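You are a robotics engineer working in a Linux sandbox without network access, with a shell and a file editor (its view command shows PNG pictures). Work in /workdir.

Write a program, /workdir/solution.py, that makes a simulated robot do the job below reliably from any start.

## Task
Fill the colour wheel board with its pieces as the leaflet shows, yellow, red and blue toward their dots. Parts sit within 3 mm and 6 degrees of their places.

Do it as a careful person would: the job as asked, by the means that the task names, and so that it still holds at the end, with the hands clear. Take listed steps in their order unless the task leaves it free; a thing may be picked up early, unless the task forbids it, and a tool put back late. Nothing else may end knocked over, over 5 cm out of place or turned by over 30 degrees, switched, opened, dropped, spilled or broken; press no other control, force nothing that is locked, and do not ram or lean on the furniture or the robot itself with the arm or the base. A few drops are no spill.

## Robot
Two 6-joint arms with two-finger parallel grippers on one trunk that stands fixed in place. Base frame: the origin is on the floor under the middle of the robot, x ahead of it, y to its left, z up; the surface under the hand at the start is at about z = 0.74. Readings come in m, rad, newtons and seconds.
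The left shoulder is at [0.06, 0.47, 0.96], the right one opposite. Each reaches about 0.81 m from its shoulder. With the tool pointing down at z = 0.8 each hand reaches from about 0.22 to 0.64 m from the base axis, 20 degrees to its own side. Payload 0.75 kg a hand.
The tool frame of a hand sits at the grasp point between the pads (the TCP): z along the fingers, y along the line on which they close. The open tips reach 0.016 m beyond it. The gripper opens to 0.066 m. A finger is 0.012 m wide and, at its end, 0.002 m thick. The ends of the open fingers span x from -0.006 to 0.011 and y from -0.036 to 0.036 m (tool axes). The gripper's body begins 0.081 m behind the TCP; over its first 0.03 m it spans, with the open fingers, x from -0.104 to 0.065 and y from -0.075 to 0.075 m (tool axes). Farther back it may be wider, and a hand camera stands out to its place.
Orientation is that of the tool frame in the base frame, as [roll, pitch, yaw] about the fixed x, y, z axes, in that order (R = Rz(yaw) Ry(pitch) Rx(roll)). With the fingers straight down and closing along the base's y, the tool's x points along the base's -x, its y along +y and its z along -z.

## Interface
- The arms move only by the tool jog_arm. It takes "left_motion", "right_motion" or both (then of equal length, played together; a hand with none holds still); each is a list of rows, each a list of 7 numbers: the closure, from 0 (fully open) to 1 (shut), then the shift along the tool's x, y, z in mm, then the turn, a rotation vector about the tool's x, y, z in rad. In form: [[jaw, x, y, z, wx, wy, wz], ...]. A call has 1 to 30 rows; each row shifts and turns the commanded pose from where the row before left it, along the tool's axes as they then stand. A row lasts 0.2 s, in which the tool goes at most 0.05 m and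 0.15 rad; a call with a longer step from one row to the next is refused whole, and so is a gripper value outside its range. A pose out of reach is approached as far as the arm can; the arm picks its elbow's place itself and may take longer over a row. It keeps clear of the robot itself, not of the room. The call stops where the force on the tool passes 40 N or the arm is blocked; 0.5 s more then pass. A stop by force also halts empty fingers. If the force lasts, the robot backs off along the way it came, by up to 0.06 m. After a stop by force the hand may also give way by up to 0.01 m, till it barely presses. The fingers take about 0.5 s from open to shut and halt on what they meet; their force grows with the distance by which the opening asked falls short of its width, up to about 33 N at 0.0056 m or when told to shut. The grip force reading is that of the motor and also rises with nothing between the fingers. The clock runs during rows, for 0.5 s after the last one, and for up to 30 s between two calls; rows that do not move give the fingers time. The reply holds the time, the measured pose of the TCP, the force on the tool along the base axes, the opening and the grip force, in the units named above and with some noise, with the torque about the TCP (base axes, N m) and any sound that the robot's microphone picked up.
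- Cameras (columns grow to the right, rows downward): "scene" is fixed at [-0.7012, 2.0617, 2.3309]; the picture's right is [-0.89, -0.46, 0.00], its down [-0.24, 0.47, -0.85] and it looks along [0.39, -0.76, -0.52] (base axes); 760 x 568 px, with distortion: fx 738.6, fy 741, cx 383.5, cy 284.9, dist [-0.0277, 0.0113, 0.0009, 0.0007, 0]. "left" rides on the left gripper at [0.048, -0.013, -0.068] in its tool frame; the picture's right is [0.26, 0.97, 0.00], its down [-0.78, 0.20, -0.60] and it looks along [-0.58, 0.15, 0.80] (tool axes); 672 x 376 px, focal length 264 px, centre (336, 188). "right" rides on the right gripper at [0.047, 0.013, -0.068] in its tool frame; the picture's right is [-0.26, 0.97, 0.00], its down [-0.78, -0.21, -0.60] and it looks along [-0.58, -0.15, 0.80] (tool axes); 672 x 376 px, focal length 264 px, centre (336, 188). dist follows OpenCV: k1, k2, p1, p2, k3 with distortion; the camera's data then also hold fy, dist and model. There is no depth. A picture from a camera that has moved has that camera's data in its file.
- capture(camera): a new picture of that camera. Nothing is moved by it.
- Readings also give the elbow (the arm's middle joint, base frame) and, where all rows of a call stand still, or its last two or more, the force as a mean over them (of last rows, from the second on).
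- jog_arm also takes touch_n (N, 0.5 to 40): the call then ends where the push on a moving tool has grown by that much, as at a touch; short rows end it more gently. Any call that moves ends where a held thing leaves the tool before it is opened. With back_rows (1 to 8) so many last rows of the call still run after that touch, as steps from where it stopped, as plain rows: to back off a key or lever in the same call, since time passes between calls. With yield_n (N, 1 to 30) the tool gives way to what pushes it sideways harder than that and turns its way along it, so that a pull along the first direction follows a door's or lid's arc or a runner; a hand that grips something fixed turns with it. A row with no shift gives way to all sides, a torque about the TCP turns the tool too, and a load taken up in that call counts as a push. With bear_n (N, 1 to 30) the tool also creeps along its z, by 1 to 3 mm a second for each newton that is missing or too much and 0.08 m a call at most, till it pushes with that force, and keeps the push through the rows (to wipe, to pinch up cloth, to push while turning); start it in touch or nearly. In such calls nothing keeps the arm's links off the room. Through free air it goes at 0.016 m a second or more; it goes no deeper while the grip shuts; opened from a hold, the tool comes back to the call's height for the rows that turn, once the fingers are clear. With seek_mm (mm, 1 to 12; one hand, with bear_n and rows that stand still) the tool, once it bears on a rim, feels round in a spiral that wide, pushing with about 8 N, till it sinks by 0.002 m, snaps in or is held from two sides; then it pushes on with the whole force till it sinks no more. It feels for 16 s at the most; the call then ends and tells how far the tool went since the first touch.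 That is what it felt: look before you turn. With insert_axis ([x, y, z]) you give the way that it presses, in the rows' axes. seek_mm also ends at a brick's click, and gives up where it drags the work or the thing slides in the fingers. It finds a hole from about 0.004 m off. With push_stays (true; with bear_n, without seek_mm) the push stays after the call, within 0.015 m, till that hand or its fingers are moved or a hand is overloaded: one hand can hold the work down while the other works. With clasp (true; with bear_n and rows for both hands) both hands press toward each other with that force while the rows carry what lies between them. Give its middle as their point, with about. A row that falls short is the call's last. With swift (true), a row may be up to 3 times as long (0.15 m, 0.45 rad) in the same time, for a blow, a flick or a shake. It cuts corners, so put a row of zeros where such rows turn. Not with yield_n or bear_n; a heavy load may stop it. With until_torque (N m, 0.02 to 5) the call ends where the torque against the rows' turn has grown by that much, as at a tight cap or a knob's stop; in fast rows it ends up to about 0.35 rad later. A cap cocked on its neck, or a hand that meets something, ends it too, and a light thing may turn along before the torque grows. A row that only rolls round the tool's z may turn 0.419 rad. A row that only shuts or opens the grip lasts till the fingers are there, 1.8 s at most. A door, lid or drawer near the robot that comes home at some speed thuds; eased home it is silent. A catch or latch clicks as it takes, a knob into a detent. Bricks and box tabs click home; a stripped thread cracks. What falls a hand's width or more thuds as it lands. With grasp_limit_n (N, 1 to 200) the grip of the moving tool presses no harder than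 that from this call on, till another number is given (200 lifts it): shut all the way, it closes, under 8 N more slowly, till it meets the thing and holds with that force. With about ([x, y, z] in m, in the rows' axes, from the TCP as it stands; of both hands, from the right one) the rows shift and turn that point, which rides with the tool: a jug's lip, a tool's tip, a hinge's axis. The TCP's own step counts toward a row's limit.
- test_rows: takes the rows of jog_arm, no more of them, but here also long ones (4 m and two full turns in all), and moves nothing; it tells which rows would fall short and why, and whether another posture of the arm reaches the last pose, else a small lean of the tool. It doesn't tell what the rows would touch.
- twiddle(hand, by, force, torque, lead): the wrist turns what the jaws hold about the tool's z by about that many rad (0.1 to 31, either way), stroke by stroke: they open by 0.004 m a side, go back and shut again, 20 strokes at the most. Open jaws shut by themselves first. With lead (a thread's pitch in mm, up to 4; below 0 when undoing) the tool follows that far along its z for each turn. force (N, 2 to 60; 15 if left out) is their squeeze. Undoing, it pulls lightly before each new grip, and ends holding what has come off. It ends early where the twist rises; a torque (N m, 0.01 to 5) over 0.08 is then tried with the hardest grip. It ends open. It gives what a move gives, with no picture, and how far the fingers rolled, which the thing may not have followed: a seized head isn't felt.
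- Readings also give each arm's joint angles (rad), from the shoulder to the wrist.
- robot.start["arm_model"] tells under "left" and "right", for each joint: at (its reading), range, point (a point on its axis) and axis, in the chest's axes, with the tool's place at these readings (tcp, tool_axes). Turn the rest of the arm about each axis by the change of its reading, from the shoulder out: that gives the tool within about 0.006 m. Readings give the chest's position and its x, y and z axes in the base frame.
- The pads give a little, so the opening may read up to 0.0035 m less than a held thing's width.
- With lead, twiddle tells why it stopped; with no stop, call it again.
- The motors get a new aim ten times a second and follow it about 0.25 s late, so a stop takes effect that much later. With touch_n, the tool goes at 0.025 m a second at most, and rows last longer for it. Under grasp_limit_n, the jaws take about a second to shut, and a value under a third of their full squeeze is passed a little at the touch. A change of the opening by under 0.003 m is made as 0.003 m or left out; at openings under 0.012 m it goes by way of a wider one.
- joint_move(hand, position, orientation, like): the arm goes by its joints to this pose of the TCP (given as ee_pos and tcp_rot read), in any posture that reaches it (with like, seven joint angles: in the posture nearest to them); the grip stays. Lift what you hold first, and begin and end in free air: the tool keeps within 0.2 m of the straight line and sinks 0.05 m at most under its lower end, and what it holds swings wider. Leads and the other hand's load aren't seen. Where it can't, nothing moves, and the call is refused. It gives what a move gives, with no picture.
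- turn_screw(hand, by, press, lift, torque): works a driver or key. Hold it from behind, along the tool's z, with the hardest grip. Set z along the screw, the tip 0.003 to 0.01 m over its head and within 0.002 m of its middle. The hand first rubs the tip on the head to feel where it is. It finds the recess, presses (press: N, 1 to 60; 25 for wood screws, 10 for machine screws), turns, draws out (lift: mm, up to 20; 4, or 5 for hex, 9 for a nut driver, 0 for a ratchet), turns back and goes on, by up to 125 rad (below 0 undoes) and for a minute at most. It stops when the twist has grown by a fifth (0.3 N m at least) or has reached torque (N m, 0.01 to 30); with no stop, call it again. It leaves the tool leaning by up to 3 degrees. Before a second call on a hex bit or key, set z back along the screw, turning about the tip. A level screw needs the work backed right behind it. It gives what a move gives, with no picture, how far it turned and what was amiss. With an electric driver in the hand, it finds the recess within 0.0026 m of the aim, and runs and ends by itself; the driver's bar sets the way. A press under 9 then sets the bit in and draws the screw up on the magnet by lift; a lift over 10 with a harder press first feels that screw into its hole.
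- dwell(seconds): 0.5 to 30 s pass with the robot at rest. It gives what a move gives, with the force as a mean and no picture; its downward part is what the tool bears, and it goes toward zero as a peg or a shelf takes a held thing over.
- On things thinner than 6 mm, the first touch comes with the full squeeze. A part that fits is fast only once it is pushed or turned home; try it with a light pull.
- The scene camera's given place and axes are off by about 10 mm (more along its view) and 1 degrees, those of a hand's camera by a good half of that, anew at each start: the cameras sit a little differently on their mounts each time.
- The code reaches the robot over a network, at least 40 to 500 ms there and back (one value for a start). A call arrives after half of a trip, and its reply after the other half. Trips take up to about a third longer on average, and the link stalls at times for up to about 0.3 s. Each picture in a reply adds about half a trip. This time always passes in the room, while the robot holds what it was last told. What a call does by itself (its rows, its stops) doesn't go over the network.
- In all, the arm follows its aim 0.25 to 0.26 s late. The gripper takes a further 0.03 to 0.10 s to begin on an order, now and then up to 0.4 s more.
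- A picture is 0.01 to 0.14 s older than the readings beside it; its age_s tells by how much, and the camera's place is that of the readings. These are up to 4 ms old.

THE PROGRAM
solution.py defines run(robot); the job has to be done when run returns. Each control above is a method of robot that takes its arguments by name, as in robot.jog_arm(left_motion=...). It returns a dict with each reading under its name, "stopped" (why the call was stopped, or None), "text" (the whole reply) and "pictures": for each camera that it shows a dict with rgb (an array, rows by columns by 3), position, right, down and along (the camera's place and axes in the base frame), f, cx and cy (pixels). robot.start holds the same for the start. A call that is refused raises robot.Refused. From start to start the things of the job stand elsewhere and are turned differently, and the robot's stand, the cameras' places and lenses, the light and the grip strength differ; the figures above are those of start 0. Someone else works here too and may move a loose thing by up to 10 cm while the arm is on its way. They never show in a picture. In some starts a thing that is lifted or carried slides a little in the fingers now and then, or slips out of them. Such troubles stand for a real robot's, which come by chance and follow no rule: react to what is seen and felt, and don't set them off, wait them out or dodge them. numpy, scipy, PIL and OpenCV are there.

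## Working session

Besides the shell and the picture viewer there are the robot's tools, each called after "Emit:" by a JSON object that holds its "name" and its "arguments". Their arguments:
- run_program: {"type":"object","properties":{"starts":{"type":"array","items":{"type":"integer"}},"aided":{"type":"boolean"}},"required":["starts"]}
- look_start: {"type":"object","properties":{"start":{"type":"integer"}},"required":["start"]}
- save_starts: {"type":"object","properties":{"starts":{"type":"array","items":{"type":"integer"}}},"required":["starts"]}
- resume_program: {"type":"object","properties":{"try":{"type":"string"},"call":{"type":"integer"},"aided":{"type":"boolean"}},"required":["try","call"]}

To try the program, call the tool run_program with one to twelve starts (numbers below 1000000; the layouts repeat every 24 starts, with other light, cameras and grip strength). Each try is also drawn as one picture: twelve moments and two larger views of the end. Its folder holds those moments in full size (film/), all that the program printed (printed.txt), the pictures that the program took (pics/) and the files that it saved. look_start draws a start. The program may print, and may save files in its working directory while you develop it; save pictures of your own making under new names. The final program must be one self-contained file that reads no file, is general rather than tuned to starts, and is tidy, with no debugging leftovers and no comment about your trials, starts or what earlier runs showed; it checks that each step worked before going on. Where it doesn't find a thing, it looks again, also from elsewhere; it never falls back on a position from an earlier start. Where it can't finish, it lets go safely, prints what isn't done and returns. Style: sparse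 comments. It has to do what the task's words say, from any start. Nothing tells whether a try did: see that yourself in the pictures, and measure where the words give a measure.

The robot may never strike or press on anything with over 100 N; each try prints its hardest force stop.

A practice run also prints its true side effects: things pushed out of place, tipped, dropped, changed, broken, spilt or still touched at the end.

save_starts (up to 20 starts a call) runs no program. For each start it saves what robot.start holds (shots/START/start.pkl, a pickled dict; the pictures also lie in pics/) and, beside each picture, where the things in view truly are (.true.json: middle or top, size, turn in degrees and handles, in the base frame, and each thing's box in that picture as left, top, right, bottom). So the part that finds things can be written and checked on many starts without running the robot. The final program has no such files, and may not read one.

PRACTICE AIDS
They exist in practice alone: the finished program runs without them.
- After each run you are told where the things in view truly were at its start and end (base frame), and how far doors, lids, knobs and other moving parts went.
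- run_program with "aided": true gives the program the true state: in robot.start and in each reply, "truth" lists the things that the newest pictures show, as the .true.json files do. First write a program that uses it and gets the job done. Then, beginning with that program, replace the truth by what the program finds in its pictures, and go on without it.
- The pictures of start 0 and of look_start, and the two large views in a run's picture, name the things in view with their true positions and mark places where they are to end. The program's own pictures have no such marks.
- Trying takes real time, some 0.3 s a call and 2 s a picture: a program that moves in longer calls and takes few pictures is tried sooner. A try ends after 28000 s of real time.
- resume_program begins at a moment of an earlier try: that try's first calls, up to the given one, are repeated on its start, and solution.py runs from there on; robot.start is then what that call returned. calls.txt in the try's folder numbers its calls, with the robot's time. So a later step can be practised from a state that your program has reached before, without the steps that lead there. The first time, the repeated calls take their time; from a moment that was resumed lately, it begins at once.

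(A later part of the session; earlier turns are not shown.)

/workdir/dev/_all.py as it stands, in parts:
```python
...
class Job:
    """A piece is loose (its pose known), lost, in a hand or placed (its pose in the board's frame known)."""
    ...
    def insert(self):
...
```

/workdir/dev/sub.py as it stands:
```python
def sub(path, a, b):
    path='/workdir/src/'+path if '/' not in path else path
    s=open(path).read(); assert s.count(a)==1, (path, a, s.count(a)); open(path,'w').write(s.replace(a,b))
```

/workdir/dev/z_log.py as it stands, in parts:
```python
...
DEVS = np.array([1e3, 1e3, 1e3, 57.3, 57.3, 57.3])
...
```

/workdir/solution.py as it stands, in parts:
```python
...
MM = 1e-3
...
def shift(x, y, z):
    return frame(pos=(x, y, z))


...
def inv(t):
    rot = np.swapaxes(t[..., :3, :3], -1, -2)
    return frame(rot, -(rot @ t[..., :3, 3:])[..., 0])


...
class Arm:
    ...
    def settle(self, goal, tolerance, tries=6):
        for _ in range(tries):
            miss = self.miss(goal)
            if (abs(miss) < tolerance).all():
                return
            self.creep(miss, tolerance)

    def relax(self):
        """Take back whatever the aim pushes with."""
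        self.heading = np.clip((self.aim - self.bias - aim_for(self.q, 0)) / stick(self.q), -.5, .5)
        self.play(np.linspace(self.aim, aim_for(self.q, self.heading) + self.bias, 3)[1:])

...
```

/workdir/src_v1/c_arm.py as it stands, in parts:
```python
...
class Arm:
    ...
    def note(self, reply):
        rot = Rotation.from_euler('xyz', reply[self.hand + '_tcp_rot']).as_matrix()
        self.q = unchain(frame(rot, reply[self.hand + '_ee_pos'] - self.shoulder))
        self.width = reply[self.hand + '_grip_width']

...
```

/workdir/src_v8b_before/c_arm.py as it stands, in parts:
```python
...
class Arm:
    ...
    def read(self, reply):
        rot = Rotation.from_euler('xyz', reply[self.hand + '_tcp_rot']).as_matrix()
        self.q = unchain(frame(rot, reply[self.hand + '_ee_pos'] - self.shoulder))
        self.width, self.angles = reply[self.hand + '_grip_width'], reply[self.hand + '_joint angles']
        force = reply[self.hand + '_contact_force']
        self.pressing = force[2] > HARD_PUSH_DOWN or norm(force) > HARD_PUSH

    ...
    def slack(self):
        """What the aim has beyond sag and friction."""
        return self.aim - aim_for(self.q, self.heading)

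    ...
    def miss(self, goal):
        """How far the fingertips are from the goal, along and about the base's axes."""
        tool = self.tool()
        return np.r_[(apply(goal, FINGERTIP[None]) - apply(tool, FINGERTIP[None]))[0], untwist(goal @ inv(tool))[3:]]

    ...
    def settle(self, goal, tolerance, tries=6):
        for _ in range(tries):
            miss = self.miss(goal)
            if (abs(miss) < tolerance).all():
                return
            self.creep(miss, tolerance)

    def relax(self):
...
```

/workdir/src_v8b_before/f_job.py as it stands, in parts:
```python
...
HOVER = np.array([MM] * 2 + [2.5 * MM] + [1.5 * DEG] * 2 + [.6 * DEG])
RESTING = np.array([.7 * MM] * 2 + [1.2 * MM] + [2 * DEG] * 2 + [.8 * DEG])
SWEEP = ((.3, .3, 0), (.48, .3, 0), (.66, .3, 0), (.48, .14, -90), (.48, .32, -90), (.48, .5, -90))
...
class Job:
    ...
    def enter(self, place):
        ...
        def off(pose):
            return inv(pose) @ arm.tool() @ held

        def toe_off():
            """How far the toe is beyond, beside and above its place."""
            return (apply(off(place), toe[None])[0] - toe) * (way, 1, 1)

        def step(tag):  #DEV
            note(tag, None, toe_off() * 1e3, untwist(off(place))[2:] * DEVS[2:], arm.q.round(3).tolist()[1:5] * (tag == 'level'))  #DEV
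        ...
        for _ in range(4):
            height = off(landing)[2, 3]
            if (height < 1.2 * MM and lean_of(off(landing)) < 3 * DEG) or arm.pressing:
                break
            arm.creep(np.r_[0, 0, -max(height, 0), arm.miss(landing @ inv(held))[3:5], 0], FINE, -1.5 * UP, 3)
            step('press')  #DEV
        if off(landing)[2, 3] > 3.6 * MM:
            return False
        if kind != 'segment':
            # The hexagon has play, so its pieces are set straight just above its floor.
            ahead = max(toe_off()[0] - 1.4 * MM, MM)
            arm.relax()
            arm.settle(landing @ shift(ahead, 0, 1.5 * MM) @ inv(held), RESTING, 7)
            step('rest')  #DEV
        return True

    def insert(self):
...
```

```bash
cd /workdir && python dev/cap.py 040_start7225 195 197 && cp v/a.png v/c1.png; python dev/cap.py 040_start7250 101 103 && cp v/a.png v/c2.png;  python dev/cap.py 040_start7350 64 66 && cp v/a.png v/c3.png; python - <<'E'
import cv2,numpy as np
cv2.imwrite('/workdir/v/a.png',np.vstack([cv2.imread(f'/workdir/v/c{k}.png')[:300] for k in (1,2,3)]))
E
cat src/e_plan.py | sed -n 1,40p; sed -n 1,150p src/c_arm.py
```

```text
153 153
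146 146
158 158


# ---------------------------------------------------------------- planning

PINCH = np.array([2.3, 0, 11.5]) * MM
READY = 28 * MM
CARRY_Z = TABLE_Z + 75 * MM
SIGHT = np.array([-.28, 0, .96])
HAND_POINTS = np.array(
    [(x, s * y, z) for s in (-1, 1) for x, y, z in (
        (-4, 16, 12), (8, 16, 12), (-10, 24, -5), (12, 24, -5), (-16, 32, -22), (15, 32, -22), (-22, 40, -38),
        (19, 40, -38), (29, 40, -48), (28, 18, -45), (-30, 40, -60), (-15, 75, -81), (15, 75, -81), (-15, 55, -81),
        (15, 55, -81), (-20, 75, -110), (20, 75, -110), (56, 12, -62), (56, 35, -62), (66, 12, -78), (66, 35, -78),
        (70, 35, -110), (-95, 8, -85), (-95, 26, -85), (-70, 26, -82), (-45, 26, -81), (-104, 26, -110),
        (-104, 8, -110), (-70, 40, -150), (50, 40, -150), (-40, 45, -210), (40, 45, -210))]) * MM
YAWS = np.arange(36) * 10 * DEG
TILTS = np.array([0, -10, 10, -18, 18, -25, 25, -31, 31, -36, 36, -40, 40, -43, -46, -49]) * DEG
TURNS = about(2, YAWS)[:, None] @ about(1, TILTS) @ HAND_DOWN
# Tool poses in a piece's frame that pinch its knob; the more the hand leans, the higher it takes it.
GRASPS = frame(TURNS, np.multiply.outer(3 + 5 * abs(np.sin(TILTS)) + 5 * np.cos(TILTS), UP) * MM) @ frame(pos=-PINCH)
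LOOK_BACK = shift(-.015, 0, -.045)
# A piece goes in toe first: tipped, short of its place, and deep enough to be led there by the pocket's walls.
TOE = {kind: np.array([pick(OUTLINE[kind][:, 0]), 0, -THICK])
       for kind, pick in (('segment', min), ('kite', max), ('triangle', max))}


def tipped(kind, angle, short=0., height=0.):
    way = np.sign(TOE[kind][0])
    return frame(about(1, way * angle), TOE[kind] + (-way * short, 0, height)) @ frame(pos=-TOE[kind])


ENTRY = {kind: tipped(kind, 10 * DEG, short * MM, 2.3 * MM)
         for kind, short in (('segment', 6), ('kite', 3.5), ('triangle', 4))}
# At the edge of an arm's reach it is let go while its heel is still a little above the floor.
LANDINGS = {kind: np.array([tipped(kind, angle * DEG) for angle in (0, 3, 6)]) for kind in OUTLINE}


def grown(kind, margin):
    """Points over a piece and this margin around it."""
    points = grid(span(.07, .007), span(.07, .007))


# ---------------------------------------------------------------- arms

UPPER_ARM, FOREARM, HAND = np.array([.06, 0, .3]), .3, .2
HAND_DOWN = np.diag([-1., 1, -1])
JOINT_RANGE = np.array([(-2.5, -1.3, .55, -2.6, .3, -2.92), (2.5, 1.14, 2.9, 2.6, 2.08, 2.92)])
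JOINT_RESERVE = np.array([.05, .075, .15, .05, .1, .05])
AIM_RANGE = np.array([(-3.03, -1.79, .27, -3.03, .05, -3.03), (3.03, 1.215, 3.08, 3.03, 2.19, 3.03)])
OPENING = 66 * MM
# A joint sags under the arm's weight and sticks short of its aim; SPRING is its stiffness in N m per rad.
SAG, STICK, LOAD_STICK = np.array([(0, 50, 25, 35, 35, 0), (2.5, 8, 7, 2.3, 3.5, 3), (0, 24, 0, 0, 0, 0)]) * 1e-3
SPRING = np.array([43, 265, 227, 10, 37, 10])
# Force readings that are more than the joints' friction, in N.
HARD_PUSH_DOWN, HARD_PUSH = 17, 32
ASTRAY = .15
# How far an arm may differ from its model: joint zeros, sag, turn and shift of the camera, place of the shoulder.
DOUBT = np.array([.03] * 6 + [1e-4, .03, .03, .05, .05, 1e-4] + [.0004] * 3 + [.008] * 3 + [.002] * 3 + [.002] * 3)
SUBSETS = np.array(list(itertools.product((0, 1), repeat=6)))


def chain(q):
    """Tool pose from the shoulder, and the tool's speed and spin for each joint."""
    q = np.moveaxis(q, -1, 0)
    rots = list(itertools.accumulate((about(axis, a) for axis, a in zip((2, 1, 1, 2, 1, 2), q)), np.matmul))
    hand = HAND * rots[5][..., 2]
    fore = hand + FOREARM * rots[2][..., 2]
    whole = fore + rots[1] @ UPPER_ARM
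    axes = np.stack([rot[..., axis] for rot, axis in zip(rots, (2, 1, 1, 2, 1, 2))], -2)
    return frame(rots[5], whole), np.cross(axes, np.stack([whole, whole, fore, hand, hand, hand], -2)), axes


def unchain(t):
    x, y, z = np.moveaxis(t[..., :3, 3] - HAND * t[..., :3, 2], -1, 0)
    upper, skew = norm(UPPER_ARM), np.arctan2(UPPER_ARM[0], UPPER_ARM[2])
    bend = np.arccos(np.clip((x * x + y * y + z * z - upper ** 2 - FOREARM ** 2) / (2 * upper * FOREARM), -1, 1))
    waist = np.arctan2(y, x)
    rise = np.arctan2(np.hypot(x, y), z) - np.arctan2(FOREARM * np.sin(bend), upper + FOREARM * np.cos(bend))
    m = about(1, -rise - bend) @ about(2, -waist) @ t[..., :3, :3]
    return np.stack([waist, rise - skew, bend + skew, np.arctan2(m[..., 1, 2], m[..., 0, 2]),
                     np.arccos(np.clip(m[..., 2, 2], -1, 1)), np.arctan2(m[..., 2, 1], -m[..., 2, 0])], -1)


def room_of(q):
    return np.minimum(q - JOINT_RANGE[0], JOINT_RANGE[1] - q)


def lever(q):
    return chain(q)[1][..., 2]


def stick(q):
    return STICK + LOAD_STICK * abs(lever(q))


def aim_for(q, heading):
    """The aim at which the joints come to rest at q when they get there with this heading."""
    return q + SAG * lever(q) + heading * stick(q)


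def rows_needed(poses, stride, swing):
    steps = untwist(inv(poses[:-1]) @ poses[1:])
    return np.maximum(norm(steps[:, :3], axis=1) / stride, norm(steps[:, 3:], axis=1) / swing)


class Setback(Exception):
    """A step did not work; the job looks again and goes on from what it sees."""


class Arm:
    """One arm: q is what its motors read, aim what they are told, tool(q) where the hand truly is."""

    def __init__(self, robot, hand):
        self.robot, self.hand = robot, hand
        model, chest = robot.start['arm_model'][hand], np.array(robot.start['chest position'])
        self.shoulder = chest + model['point'][1]
        self.seat, self.white = nominal_mount(hand), np.ones(3, np.float32)
        self.assume(np.zeros(len(DOUBT)))
        self.read(robot.start)
        self.aim, self.heading, self.bias, self.opening = self.q, np.zeros(6), np.zeros(6), OPENING
        self.rest()

    def assume(self, errors):
        self.errors, self.offset, self.flex = errors, errors[:6], errors[6:12]
        self.mount = frame(pos=FINGERTIP) @ twist(errors[12:18]) @ frame(pos=-FINGERTIP) @ self.seat
        self.base = frame(pos=self.shoulder) @ twist(errors[18:])

    def read(self, reply):
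        rot = Rotation.from_euler('xyz', reply[self.hand + '_tcp_rot']).as_matrix()
        self.q = unchain(frame(rot, reply[self.hand + '_ee_pos'] - self.shoulder))
        self.width, self.angles = reply[self.hand + '_grip_width'], reply[self.hand + '_joint angles']
        force = reply[self.hand + '_contact_force']
        self.pressing = force[2] > HARD_PUSH_DOWN or norm(force) > HARD_PUSH

    def tool(self, q=None):
        q = self.q if q is None else q
        return self.base @ chain(q + self.offset + self.flex * lever(q))[0]

    def joints(self, tool):
        q = unchain(inv(self.base) @ tool) - self.offset
        return q - self.flex * lever(q - self.flex * lever(q))

    def look(self):
        return View(self.robot.capture(camera=self.hand)['pictures'][self.hand], self)

    def rest(self):
        """Aim the motors afresh at where the arm is, as rows only shift the aim."""
        aim = aim_for(self.q, 0)
        pose = chain(aim)[0]
        position, angles = self.shoulder + pose[:3, 3], Rotation.from_matrix(pose[:3, :3]).as_euler('xyz')
        try:
            self.read(self.robot.joint_move(hand=self.hand, position=position.tolist(), orientation=angles.tolist(),
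                                            like=self.angles))
        except self.robot.Refused:
            return
        self.aim, self.heading = aim, np.zeros(6)

    def play(self, aims, opening=None):
        """Send these aims, one to a row, or to several where one would be too long."""
        self.opening = self.opening if opening is None else opening
        aims = np.vstack([self.aim, aims])
        aims = np.clip(aims, *AIM_RANGE)
        aims[0] = self.aim
        while (parts := np.int32(rows_needed(chain(aims)[0], .049, .147)) + 1).max() > 1:
            aims = np.vstack([aims[0]] + [np.linspace(a, b, n + 1)[1:] for a, b, n in zip(aims, aims[1:], parts)])
        poses = chain(aims)[0]
        rows = untwist(inv(poses[:-1]) @ poses[1:]) * (1e3, 1e3, 1e3, 1, 1, 1)
        rows = np.c_[np.full(len(rows), 1 - self.opening / OPENING), rows]
        for chunk in np.array_split(np.arange(len(rows)), (len(rows) + 29) // 30):
            try:
                reply = self.robot.jog_arm(**{self.hand + '_motion': rows[chunk].tolist()})
            except self.robot.Refused as why:
                raise Setback(f'a move was refused: {why}')
            self.read(reply)
            self.aim = aims[chunk[-1] + 1]
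            # A row that falls short ends the call as a stop does.
            if reply['stopped'] or 'out of reach' in reply['text'] or abs(self.slack()).max() > ASTRAY:
                self.aim = self.q
                self.rest()
                raise Setback(f'the {self.hand} arm was {reply["stopped"] or "held back on its way"}')

    def slack(self):
        """What the aim has beyond sag and friction."""
        return self.aim - aim_for(self.q, self.heading)

    def lead(self, path, slack):
        """Aims that lead the joints along this path of readings."""
        at, aims = self.q, []
        for goal in path:
            moved = ((goal - at) * self.heading > 1e-9) | (abs(goal - at) > .002)
```

View /workdir/v/a.png

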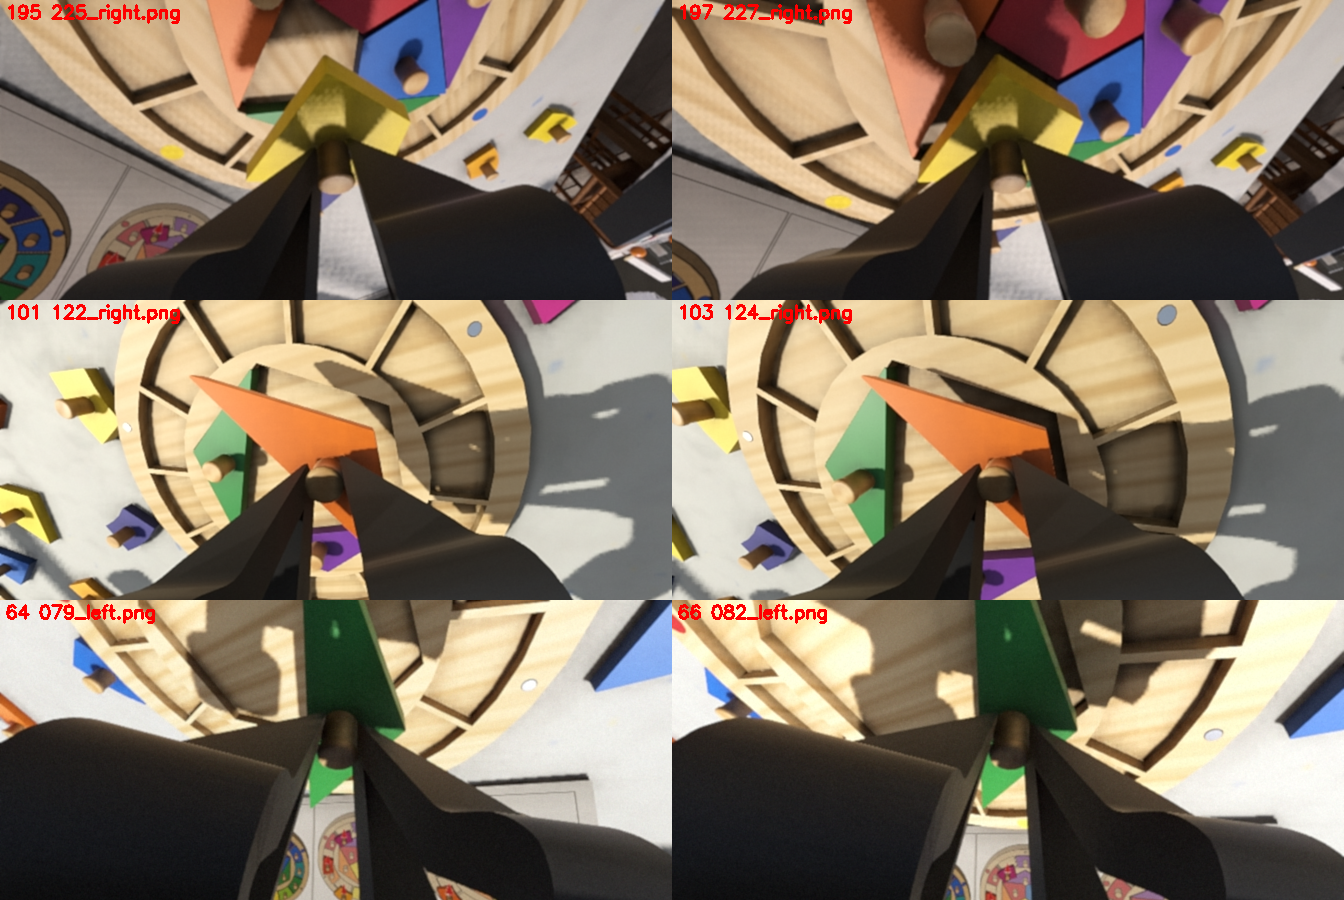

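```bash
cd /workdir && python - <<'E'
import glob,re,numpy as np
rows=[]
for f in sorted(glob.glob('runs/0[23]*/notes.txt')):
    L=open(f).read().splitlines()
    for i,l in enumerate(L):
        if ' rest ' in l:
            v=list(map(float,re.findall(r'-?\d+\.?\d*(?:e-?\d+)?',l)))
            prev=int(L[i-1].split()[0]); rows.append((v[0]-prev-1,f[5:-10],l,L[i-1][:70]))
print(np.bincount([int(r[0]) for r in rows]))
for r in rows:
    if r[0]>=6: print(int(r[0]),r[1],r[2][:-3],'|',r[3])
E
sed -n 150,185p src/c_arm.py
```

```text
[19 43 18 12  7  5  4  6]
6 024_start2172 185 rest [0.6 0.7 1.1] [ 1.1  0.6 -0.2  0.2] | 178 level [ 1.4 -0.6  0.1] [ 0.   0.2 -0.2 -0.3] [1.022, 0.904, 0.248,
7 029_start1444 146 rest [ 0.4 -1.1  1.9] [ 2.  -0.9  0.2  0. ] | 138 press [2.2 0.8 0.4] [ 0.3  0.  -0.1 -0.1] []
7 029_start2172 148 rest [0.1 0.8 2.6] [ 2.4  0.9 -0.5 -0.2] | 140 level [ 1.6 -1.2  1.1] [ 1.1  0.1 -0.1 -0.2] [1.081, 0.753, 0.075,
6 029_start2900 87 rest [ 1.  -0.4  3.1] [ 2.6  0.4 -1.2 -0.2] | 80 press [ 1.4 -0.1  0.2] [-0.1 -0.2 -0.7  0. ] []
6 029_start3382 69 rest [ 1.2 -0.5  2. ] [ 1.1  0.  -2.1  0.2] | 62 press [-0.8  0.8 -0.2] [-0.8  0.4 -1.5  0.2] []
7 029_start3382 100 rest [-0.2 -1.6  5.7] [ 5.6 -0.1 -0.1 -0.1] | 92 press [ 1.7 -0.1  0.5] [ 0.3 -0.1 -0.3  0.2] []
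7 039_start5250 151 rest [ 0.5 -0.6  1.3] [ 0.8  0.1 -1.3 -0. ] | 143 level [ 0.8 -0.7  1. ] [ 0.9 -0.2 -0.3  0.1] [0.989, 0.913, -0.082
7 039_start6016 78 rest [ 0.6 -0.2  3.5] [ 3.5  0.9  0.2 -0.1] | 70 press [ 0.9 -2.   1. ] [ 0.8  0.  -0.4  0.3] []
7 039_start6017 215 rest [ 1.  -0.4  0.6] [ 0.6 -1.6 -0.1  0. ] | 207 level [1.3 2.5 0.3] [ 0.  -0.5 -0.3  0.1] [0.914, 1.032, 0.038, 1.
6 039_start6073 186 rest [ 0.7 -0.5  1.7] [ 1.2 -0.6 -0.7 -0. ] | 179 press [ 1.9  0.5 -0.2] [-0.3 -0.2 -0.3  0.4] []
            moved = ((goal - at) * self.heading > 1e-9) | (abs(goal - at) > .002)
            self.heading, at = np.where(moved, np.sign(goal - at), self.heading), np.where(moved, goal, at)
            aims.append(aim_for(at, self.heading) + slack)
        return aims

    def follow(self, legs, opening=None):
        """Go along legs of (tool poses, longest row in m), slowing down at the end."""
        path, at = [], self.q
        for poses, stride in legs:
            leg = np.vstack([at, self.joints(poses)])
            length = np.r_[0, np.cumsum(rows_needed(chain(leg)[0], stride, min(.135, 8 * stride)) + 1e-6)]
            marks = np.linspace(0, length[-1], int(length[-1]) + 2)[1:]
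            path += list(np.transpose([np.interp(marks, length, joint) for joint in leg.T]))
            at = path[-1]
        if len(path) > 1:
            path[-1:] = [path[-1] + share * (path[-2] - path[-1]) for share in (.3, .08, 0)]
        self.play(self.lead(path + [at], self.bias), opening)
        self.bias += .1 * np.clip(self.slack() - self.bias, -.01, .01)

    def ease(self, goal):
        """Go to a pose close by, keeping whatever the aim pushes with."""
        path = self.joints(self.line(goal))
        self.play(self.lead(path[[1, 3, 5, 7, 7]], self.slack()))

    def line(self, goal, start=None):
        start = self.tool() if start is None else start
        return start @ twist(np.linspace(0, 1, 9)[1:, None] * untwist(inv(start) @ goal))

    def miss(self, goal):
        """How far the fingertips are from the goal, along and about the base's axes."""
        tool = self.tool()
        return np.r_[(apply(goal, FINGERTIP[None]) - apply(tool, FINGERTIP[None]))[0], untwist(goal @ inv(tool))[3:]]

    def slope(self):
        _, speed, spin = chain(self.q + self.offset)
        return np.c_[speed + np.cross(spin, self.tool()[:3, :3] @ FINGERTIP), spin].T
```

```bash
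cd /workdir && python - <<'E'
import sys; sys.path.insert(0,'dev')
from sub import sub
sub('c_arm.py',"""            miss = self.miss(goal)
            if (abs(miss) < tolerance).all():
                return
""","""            miss = self.miss(goal)
            note('settle', None, miss * DEVS, self.slack() * 1e3, self.heading)  #DEV
            if (abs(miss) < tolerance).all():
                return
""")
E
cat > dev/x_hex.py <<'E'


_adv = Job.advance
def _advance(self):
    return False if len(self.placed) >= 6 and not self.doubtful else _adv(self)
Job.advance = _advance
E
./build.sh dev dev/x_hex.py
```

```text
(no output)
```

Emit:
{"name": "run_program", "arguments": {"starts": [7225,7250,7350,3382], "aided": true}}

```text
start 7225: the program ran to its end; ended at 368 s after 216 calls; force stops 0; side effects: none; picture: runs/041_start7225/film.png
truly, at the start (base frame, m): yellow segment middle [0.352, 0.153, 0.752], turned 129.0 degrees; amber segment middle [0.421, 0.165, 0.753], turned 97.0 degrees; orange segment middle [0.518, 0.168, 0.752], turned -55.0 degrees; vermilion segment middle [0.585, -0.169, 0.753], turned 150.0 degrees; red segment middle [0.725, -0.358, 0.752], turned 180.0 degrees; magenta segment middle [0.343, -0.258, 0.753], turned 51.0 degrees; violet segment middle [0.348, -0.373, 0.752], turned 114.0 degrees; indigo segment middle [0.591, 0.08, 0.753], turned 130.0 degrees; blue segment middle [0.446, -0.222, 0.752], turned 95.0 degrees; turquoise segment middle [0.513, 0.271, 0.753], turned -161.0 degrees; green segment middle [0.55, -0.254, 0.752], turned 177.0 degrees; lime segment middle [0.365, -0.162, 0.753], turned 153.0 degrees; yellow kite middle [0.358, 0.066, 0.752], turned -165.0 degrees; red kite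 middle [0.524, 0.362, 0.752], turned -63.0 degrees; blue kite middle [0.613, 0.236, 0.752], turned 1.0 degrees; orange triangle middle [0.503, -0.422, 0.752], turned -178.0 degrees
truly, at the end (base frame, m): yellow segment middle [0.352, 0.153, 0.752], turned 129.0 degrees; amber segment middle [0.421, 0.165, 0.753], turned 97.0 degrees; orange segment middle [0.518, 0.168, 0.752], turned -55.0 degrees; vermilion segment middle [0.585, -0.169, 0.753], turned 150.0 degrees; red segment middle [0.725, -0.358, 0.752], turned 180.0 degrees; magenta segment middle [0.343, -0.258, 0.753], turned 51.0 degrees; violet segment middle [0.348, -0.373, 0.752], turned 114.0 degrees; indigo segment middle [0.591, 0.08, 0.753], turned 130.0 degrees; blue segment middle [0.446, -0.222, 0.752], turned 95.0 degrees; turquoise segment middle [0.513, 0.271, 0.753], turned -161.0 degrees; green segment middle [0.55, -0.254, 0.752], turned 177.0 degrees; lime segment middle [0.365, -0.162, 0.753], turned 153.0 degrees; yellow kite middle [0.532, -0.051, 0.768], turned -90.0 degrees; red kite middle [0.477, -0.081, 0.768], turned 151.0 degrees; blue kite middle [0.477, -0.018, 0.768], turned 30.0 degrees; orange triangle middle [0.522, -0.097, 0.768], turned -150.0 degrees
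Not in their places: blue segment, red segment, yellow segment, green segment, violet segment, orange segment, lime segment, turquoise segment, indigo segment, magenta segment, vermilion segment, amber segment
calls 217 sim 367.6 real 630 cpu 62 MB 316

start 7250: the program ran to its end; ended at 381 s after 213 calls; force stops 0; side effects: none; picture: runs/041_start7250/film.png
truly, at the start (base frame, m): yellow segment middle [0.575, 0.141, 0.752], turned 6.0 degrees; amber segment middle [0.387, 0.31, 0.753], turned 22.0 degrees; orange segment middle [0.608, 0.252, 0.752], turned 15.0 degrees; vermilion segment middle [0.355, -0.063, 0.753], turned -88.0 degrees; red segment middle [0.426, -0.289, 0.752], turned 62.0 degrees; magenta segment middle [0.575, -0.146, 0.753], turned 130.0 degrees; violet segment middle [0.42, -0.401, 0.752], turned -149.0 degrees; indigo segment middle [0.471, 0.185, 0.753], turned 113.0 degrees; blue segment middle [0.691, -0.268, 0.752], turned 175.0 degrees; turquoise segment middle [0.353, 0.422, 0.753], turned -99.0 degrees; green segment middle [0.346, -0.14, 0.752], turned 95.0 degrees; lime segment middle [0.365, 0.112, 0.753], turned 114.0 degrees; yellow kite middle [0.501, 0.306, 0.752], turned 94.0 degrees; red kite middle [0.652, 0.412, 0.752], turned 177.0 degrees; blue kite middle [0.442, 0.402, 0.752], turned 180.0 degrees; orange triangle middle [0.656, -0.389, 0.752], turned -80.0 degrees
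truly, at the end (base frame, m): yellow segment middle [0.575, 0.141, 0.752], turned 6.0 degrees; vermilion segment middle [0.355, -0.063, 0.753], turned -88.0 degrees; red segment middle [0.426, -0.289, 0.752], turned 62.0 degrees; magenta segment middle [0.575, -0.146, 0.753], turned 130.0 degrees; violet segment middle [0.42, -0.401, 0.752], turned -149.0 degrees; indigo segment middle [0.471, 0.185, 0.753], turned 113.0 degrees; blue segment middle [0.691, -0.268, 0.752], turned 175.0 degrees; green segment middle [0.346, -0.14, 0.752], turned 95.0 degrees; lime segment middle [0.365, 0.112, 0.753], turned 114.0 degrees; yellow kite middle [0.531, 0.0, 0.768], turned -90.0 degrees; red kite middle [0.476, -0.032, 0.768], turned 150.0 degrees; blue kite middle [0.477, 0.03, 0.768], turned 30.0 degrees; orange triangle middle [0.521, -0.047, 0.768], turned -150.0 degrees; violet triangle middle [0.44, 0.0, 0.768], turned 90.0 degrees; green triangle middle [0.522, 0.047, 0.768], turned -30.0 degrees; back batten middle [0.44, 0.555, 0.744], turned -90.0 degrees
Not in their places: blue segment, red segment, yellow segment, green segment, violet segment, orange segment, lime segment, turquoise segment, indigo segment, magenta segment, vermilion segment, amber segment
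calls 214 sim 381.1 real 609 cpu 60 MB 317

start 7350: the program ran to its end; ended at 410 s after 222 calls; force stops 0; side effects: none; picture: runs/041_start7350/film.png
truly, at the start (base frame, m): yellow segment middle [0.514, 0.344, 0.752], turned 127.0 degrees; amber segment middle [0.399, 0.024, 0.753], turned 25.0 degrees; orange segment middle [0.416, 0.183, 0.752], turned -152.0 degrees; vermilion segment middle [0.755, -0.319, 0.753], turned -139.0 degrees; red segment middle [0.433, -0.128, 0.752], turned 80.0 degrees; magenta segment middle [0.434, -0.206, 0.753], turned 3.0 degrees; violet segment middle [0.442, -0.418, 0.752], turned -73.0 degrees; indigo segment middle [0.573, 0.479, 0.753], turned 119.0 degrees; blue segment middle [0.525, -0.105, 0.752], turned -147.0 degrees; turquoise segment middle [0.497, 0.445, 0.753], turned -137.0 degrees; green segment middle [0.637, -0.41, 0.752], turned -119.0 degrees; lime segment middle [0.419, 0.342, 0.753], turned 68.0 degrees; yellow kite middle [0.597, 0.344, 0.752], turned 170.0 degrees; red kite middle [0.729, 0.398, 0.752], turned -173.0 degrees; blue kite middle [0.606, 0.209, 0.752], turned -145.0 degrees; orange triangle middle [0.522, -0.323, 0.752], turned 156.0 degrees
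truly, at the end (base frame, m): yellow segment middle [0.514, 0.344, 0.752], turned 127.0 degrees; amber segment middle [0.399, 0.024, 0.753], turned 25.0 degrees; orange segment middle [0.416, 0.183, 0.752], turned -152.0 degrees; vermilion segment middle [0.755, -0.319, 0.753], turned -139.0 degrees; red segment middle [0.433, -0.128, 0.752], turned 80.0 degrees; magenta segment middle [0.434, -0.206, 0.753], turned 3.0 degrees; violet segment middle [0.442, -0.418, 0.752], turned -73.0 degrees; indigo segment middle [0.573, 0.479, 0.753], turned 119.0 degrees; blue segment middle [0.525, -0.105, 0.752], turned -147.0 degrees; turquoise segment middle [0.497, 0.445, 0.753], turned -137.0 degrees; green segment middle [0.637, -0.41, 0.752], turned -119.0 degrees; lime segment middle [0.419, 0.342, 0.753], turned 68.0 degrees; yellow kite middle [0.582, 0.05, 0.768], turned -90.0 degrees; red kite middle [0.526, 0.018, 0.768], turned 150.0 degrees; blue kite middle [0.527, 0.081, 0.768], turned 30.0 degrees; orange triangle middle [0.572, 0.003, 0.768], turned -150.0 degrees
Not in their places: blue segment, red segment, yellow segment, green segment, violet segment, orange segment, lime segment, turquoise segment, indigo segment, magenta segment, vermilion segment, amber segment
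calls 223 sim 410.3 real 649 cpu 62 MB 319

start 3382: the program ran to its end; ended at 346 s after 204 calls; force stops 0; side effects: none; picture: runs/041_start3382/film.png
truly, at the start (base frame, m): yellow segment middle [0.508, 0.479, 0.752], turned -95.0 degrees; amber segment middle [0.252, 0.248, 0.753], turned 24.0 degrees; orange segment middle [0.462, 0.184, 0.752], turned -91.0 degrees; vermilion segment middle [0.297, -0.206, 0.753], turned 13.0 degrees; red segment middle [0.411, -0.136, 0.752], turned -83.0 degrees; magenta segment middle [0.325, -0.126, 0.753], turned -52.0 degrees; violet segment middle [0.245, -0.045, 0.752], turned -51.0 degrees; indigo segment middle [0.401, 0.319, 0.753], turned 64.0 degrees; blue segment middle [0.409, -0.46, 0.752], turned 168.0 degrees; turquoise segment middle [0.224, 0.486, 0.753], turned 51.0 degrees; green segment middle [0.33, -0.386, 0.752], turned 86.0 degrees; lime segment middle [0.281, 0.145, 0.753], turned -129.0 degrees; yellow kite middle [0.489, 0.342, 0.752], turned -102.0 degrees; red kite middle [0.421, 0.43, 0.752], turned 83.0 degrees; blue kite middle [0.308, 0.432, 0.752], turned -179.0 degrees; orange triangle middle [0.496, -0.353, 0.752], turned -21.0 degrees
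truly, at the end (base frame, m): yellow segment middle [0.508, 0.479, 0.752], turned -95.0 degrees; amber segment middle [0.252, 0.248, 0.753], turned 24.0 degrees; orange segment middle [0.462, 0.184, 0.752], turned -91.0 degrees; vermilion segment middle [0.297, -0.206, 0.753], turned 13.0 degrees; red segment middle [0.411, -0.136, 0.752], turned -83.0 degrees; magenta segment middle [0.325, -0.126, 0.753], turned -52.0 degrees; violet segment middle [0.245, -0.045, 0.752], turned -51.0 degrees; indigo segment middle [0.401, 0.319, 0.753], turned 64.0 degrees; blue segment middle [0.409, -0.46, 0.752], turned 168.0 degrees; turquoise segment middle [0.224, 0.486, 0.753], turned 51.0 degrees; green segment middle [0.33, -0.386, 0.752], turned 86.0 degrees; lime segment middle [0.281, 0.145, 0.753], turned -129.0 degrees; yellow kite middle [0.431, 0.049, 0.768], turned -90.0 degrees; red kite middle [0.377, 0.018, 0.768], turned 150.0 degrees; blue kite middle [0.377, 0.082, 0.768], turned 31.0 degrees; orange triangle middle [0.422, 0.003, 0.768], turned -150.0 degrees
Not in their places: blue segment, red segment, yellow segment, green segment, violet segment, orange segment, lime segment, turquoise segment, indigo segment, magenta segment, vermilion segment, amber segment
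calls 205 sim 345.8 real 592 cpu 58 MB 317
```

```bash
cd /workdir && python - <<'E'
import glob,re
for f in sorted(glob.glob('runs/041*/notes.txt')):
    L=open(f).read().splitlines()
    for i,l in enumerate(L):
        if ' rest ' in l:
            j=i-1
            while ' settle ' in L[j]: j-=1
            if i-j-1>=5:
                print(f[5:-10]); print('\n'.join(x[:150] for x in L[j:i+1]))
E
```

```text
041_start3382
56 press [0.5 1.7 1.4] [ 1.1  0.2 -0.7  0.1] []
57 settle [ 1.9 -0.2  0.2 -0.8  0.2 -0.2] [ 1.  -0.4  2.1 -4.5  1.7  5.3] [ 0.5 -0.5  0.5 -0.5 -0.5  0.5]
58 settle [ 0.9 -0.1 -0.3 -0.7  0.5 -0.1] [  0.9  -1.2   4.5 -13.4  -0.7  11.4] [ 0.5 -0.5  0.5 -1.  -0.5  1. ]
59 settle [ 0.2 -0.  -1.4 -0.8  0.7  0.1] [  0.3   0.6   3.  -10.2  -0.3   6. ] [ 0.5 -0.5  0.5 -1.  -0.5  1. ]
60 settle [ 0.  -0.3 -1.9 -0.9  0.8  0. ] [  0.6   1.5   7.5 -19.2  -6.5  12.6] [ 0.5 -0.5  1.  -1.  -1.   1. ]
61 settle [-0.1 -0.8 -0.8 -1.   1.1 -0.5] [  1.3   0.4  10.6 -24.2  -4.4  25.3] [ 0.5 -0.5  1.  -1.  -1.   1. ]
62 settle [ 0.7  0.3  0.4 -1.2  0.9  0.2] [ -0.3   1.5   4.4 -13.   -0.    7.5] [ 0.5 -0.5  1.   1.   1.   1. ]
63 settle [-0.8  1.  -0.3 -1.   1.4 -0. ] [ 0.4  2.8  1.5 -2.6  2.5  1.5] [ 0.5 -0.5  1.  -1.   1.   1. ]
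64 rest [ 1.2 -0.1  2.3] [ 1.7 -0.5 -1.6  0.3] []
041_start3382
88 press [2.6 1.2 0.7] [ 0.4  0.1 -0.7 -0.1] []
89 settle [ 1.   1.2  1.1  0.2 -0.7  0.1] [ 1.8 -5.5 10.5 -2.  -5.4  3.9] [ 0.5  0.5 -0.2  0.5  0.5  0.5]
90 settle [-0.  -0.4  1.3 -0.2 -0.5  0.2] [ 1.7 -6.7 11.8 -2.2 -3.6  2.3] [ 0.5  0.5 -0.2 -1.  -1.   0.5]
91 settle [-0.6  0.8  1.1  0.1 -0.3 -0. ] [ 1.9 -5.3  5.9  2.5  1.6  1.7] [ 0.5  0.5 -1.  -1.   1.  -1. ]
92 settle [ 0.6  0.9  0.9  0.1 -0.7 -0.2] [ 2.2 -6.   4.5  0.1 -0.7  5.7] [ 0.5  0.5 -1.   1.   1.  -1. ]
93 settle [-0.4 -0.6 -1.7 -0.1 -0.7  0. ] [ 3.3 -7.5 13.5 -2.3 -8.8  5.6] [ 0.5  0.5 -1.   1.   1.   1. ]
94 settle [-0.4 -0.7 -1.8 -0.1 -0.8  0.1] [ 3.6 -7.7 14.2 -3.1 -5.5  4.3] [ 0.5  0.5 -1.   1.   1.   1. ]
95 settle [-0.4 -0.7 -1.5 -0.1 -0.8  0.1] [ 3.6 -8.1 14.  -3.1 -0.7  2.9] [ 0.5  0.5 -1.   1.   1.  -1. ]
96 rest [2.  1.  3.4] [ 3.   0.4 -1.   0.2] []
041_start7225
81 press [ 0.8 -2.3  0.6] [ 0.3 -0.6 -0.6 -0.1] []
82 settle [-0.4 -2.   1.2 -0.6 -0.6  0.1] [-0.6 -0.1 -0.5  0.8  2.1 -0.9] [ 0.5  0.5  0.1  0.5  0.5 -0.5]
83 settle [-0.6 -1.7  1.1 -0.3 -0.4  0.2] [-1.9 -1.5  2.6  1.3  6.  -5. ] [ 0.5  0.5  0.1 -1.   1.  -0.5]
84 settle [ 0.8  0.2  0.8  0.2 -0.8 -0.1] [-2.  -0.3  0.8 -0.6  4.1 -1.5] [ 0.5  0.5  0.1 -1.   1.  -1. ]
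85 settle [ 0.3  0.2  1.3  0.1 -0.5 -0.1] [-2.2  0.8 -2.8 -0.1  7.9 -0.8] [ 0.5  0.5  0.1 -1.  -1.   1. ]
86 settle [-0.   0.6  1.3  0.2 -0.5 -0.1] [-2.1 -0.1 -1.   1.6  4.1  1. ] [ 0.5  0.5  0.1 -1.  -1.   1. ]
87 settle [-0.8 -0.6  1.7 -0.1 -0.3  0.1] [-2.  -0.3 -2.1  1.6 10.6 -1. ] [ 0.5  0.5  0.1  1.  -1.   1. ]
88 settle [-0.4 -0.3 -3.5  0.3 -0.7  0.4] [-2.1  0.5  9.9  1.1 -4.7 -6.5] [ 0.5  0.5 -1.   1.   1.   1. ]
89 rest [ 0.9 -0.2  2.1] [ 1.8  0.3 -0.8  0. ] []
041_start7225
198 level [ 1.4 -0.2 -0.1] [-0.3  0.1 -0.2  0.1] [0.973, 0.979, 0.342, 0.874]
199 settle [-0.3  0.1  1.7 -0.1  0.4 -0.3] [-1.   1.4 -2.7  1.8  5.8  2.1] [-0.5 -0.5  0.2 -0.5 -0.3  0.5]
200 settle [-0.4 -0.3 -1.7 -0.1 -0.   0.2] [-0.5  2.8  1.9  1.4  1.3 -3.2] [-0.5 -0.5 -1.  -1.   1.   1. ]
201 settle [-0.5  0.2 -2.  -0.   0.1 -0.1] [-0.4  3.7  1.6  2.1  3.1  0.1] [-0.5 -0.5 -1.  -1.   1.  -1. ]
202 settle [-0.2  0.1 -2.9  0.1 -0.2  0.1] [-0.6  2.9  7.2  3.8 -2.5 -5.4] [-0.5 -0.5 -1.  -1.   1.   1. ]
203 settle [-0.2  0.4  0.8 -0.1  0.1  0.2] [-0.4  2.6  2.6  3.8  2.1 -7.1] [-0.5 -0.5  1.   1.  -1.  -1. ]
203 rest [ 1.2 -0.6  0.7] [ 0.7  0.1 -0.1 -0.2] []
041_start7250
194 press [1.7 0.3 0.4] [-0.1 -0.2 -0.7 -0.1] []
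195 settle [-0.5 -0.5  1.6  0.1  0.8  0. ] [ 1.   0.8 -0.4 -5.   0.7  3.8] [ 0.5 -0.3  0.4  0.5  0.5 -0.5]
196 settle [-0.4  0.   1.6  0.5  0.6 -0.4] [ 0.4  1.2 -3.1 -2.4  5.8  6.8] [ 0.5 -0.3  0.4 -1.   0.5 -0.5]
197 settle [ 0.3 -0.9  0.4 -0.1  0.3  0.2] [-0.5  0.7 -0.3 -3.6 -0.8  1.2] [ 0.5 -0.3 -1.   1.   1.   1. ]
198 settle [-0.7  0.2 -1.3  0.5  0.4 -0.3] [-0.8  2.9 -1.8 -3.   4.   6.7] [ 0.5 -0.3 -1.  -1.  -1.  -1. ]
199 settle [-0.6  0.4 -1.6  0.4  0.5  0.1] [-0.9  2.9 -0.7 -1.   5.7  2.2] [ 0.5 -0.3 -1.  -1.   1.   1. ]
200 settle [-0.2  0.2 -1.7  0.4  0.3  0.2] [-1.6  2.7  0.7  1.9  5.9 -3.3] [ 0.5 -0.3 -1.  -1.   1.  -1. ]
201 settle [ 0.2  0.1 -3.3  0.2 -0.2 -0.2] [-1.1  2.1 10.6 -4.  -7.4  8.5] [ 0.5 -0.3 -1.  -1.   1.  -1. ]
202 rest [ 0.8 -0.1  0.3] [-0.1 -0.5 -0.6 -0.4] []
041_start7350
206 press [-0.5  2.5  0.9] [ 0.7 -0.6 -0.3 -0. ] []
207 settle [ 1.7 -2.7  0.7  0.6  0.3 -0.1] [ 2.3  4.9 -4.4 -3.   4.1  6.3] [ 0.5 -0.5  0.5  0.5 -0.5 -0.5]
208 settle [ 0.6 -1.8 -0.4  0.9  0.7 -0.2] [ 2.2  5.2 -4.3 -2.9 -4.   8. ] [ 0.5 -0.5  0.5  1.  -1.  -1. ]
209 settle [-0.4  0.3 -1.5  1.5  1.  -0.1] [ 2.6  4.9 -2.4 -7.2 -3.8 15.8] [ 0.5 -0.5  0.5  1.  -1.  -1. ]
210 settle [-0.4  0.3 -1.6  1.5  1.  -0.1] [ 2.6  5.1  1.9 -3.9 -7.7 15.6] [ 0.5 -0.5  1.   1.  -1.  -1. ]
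211 settle [-0.4 -0.  -1.1  1.2  1.2  0.3] [ 2.7  5.9  1.7 -8.2 -7.2 16.1] [ 0.5 -0.5  1.   1.  -1.  -1. ]
211 rest [ 1.7 -0.5  3.4] [ 2.5 -1.2 -1.2 -0.3] []
```

```bash
cd /workdir && python - <<'E'
import sys; sys.path.insert(0,'dev')
from sub import sub
sub('f_job.py',"RESTING = np.array([.7 * MM] * 2 + [1.2 * MM]","RESTING = np.array([.7 * MM] * 2 + [1.7 * MM]")
sub('f_job.py',"""        if kind != 'segment':
            # The hexagon has play, so its pieces are set straight just above its floor.
            ahead = max(toe_off()[0] - 1.4 * MM, MM)
            arm.relax()
            arm.settle(landing @ shift(ahead, 0, 1.5 * MM) @ inv(held), RESTING, 7)
            step('rest')  #DEV
        return True
""","""        if kind == 'segment':
            return True
        # The hexagon has play, so its pieces are set straight just above its floor.
        rest = landing @ shift(max(toe_off()[0] - 1.4 * MM, MM), 0, 1.5 * MM)
        arm.relax()
        arm.settle(rest @ inv(held), RESTING, 7)
        step('rest')  #DEV
        return off(rest)[2, 3] < 3 * MM and norm(off(rest)[:2, 3]) < 3.5 * MM
""")
E
./build.sh && cp solution.py dev/final_v9.py && grep -c -E "DEV|note\(" solution.py; awk 'length>125' solution.py | wc -l
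```

```text
0
0
```

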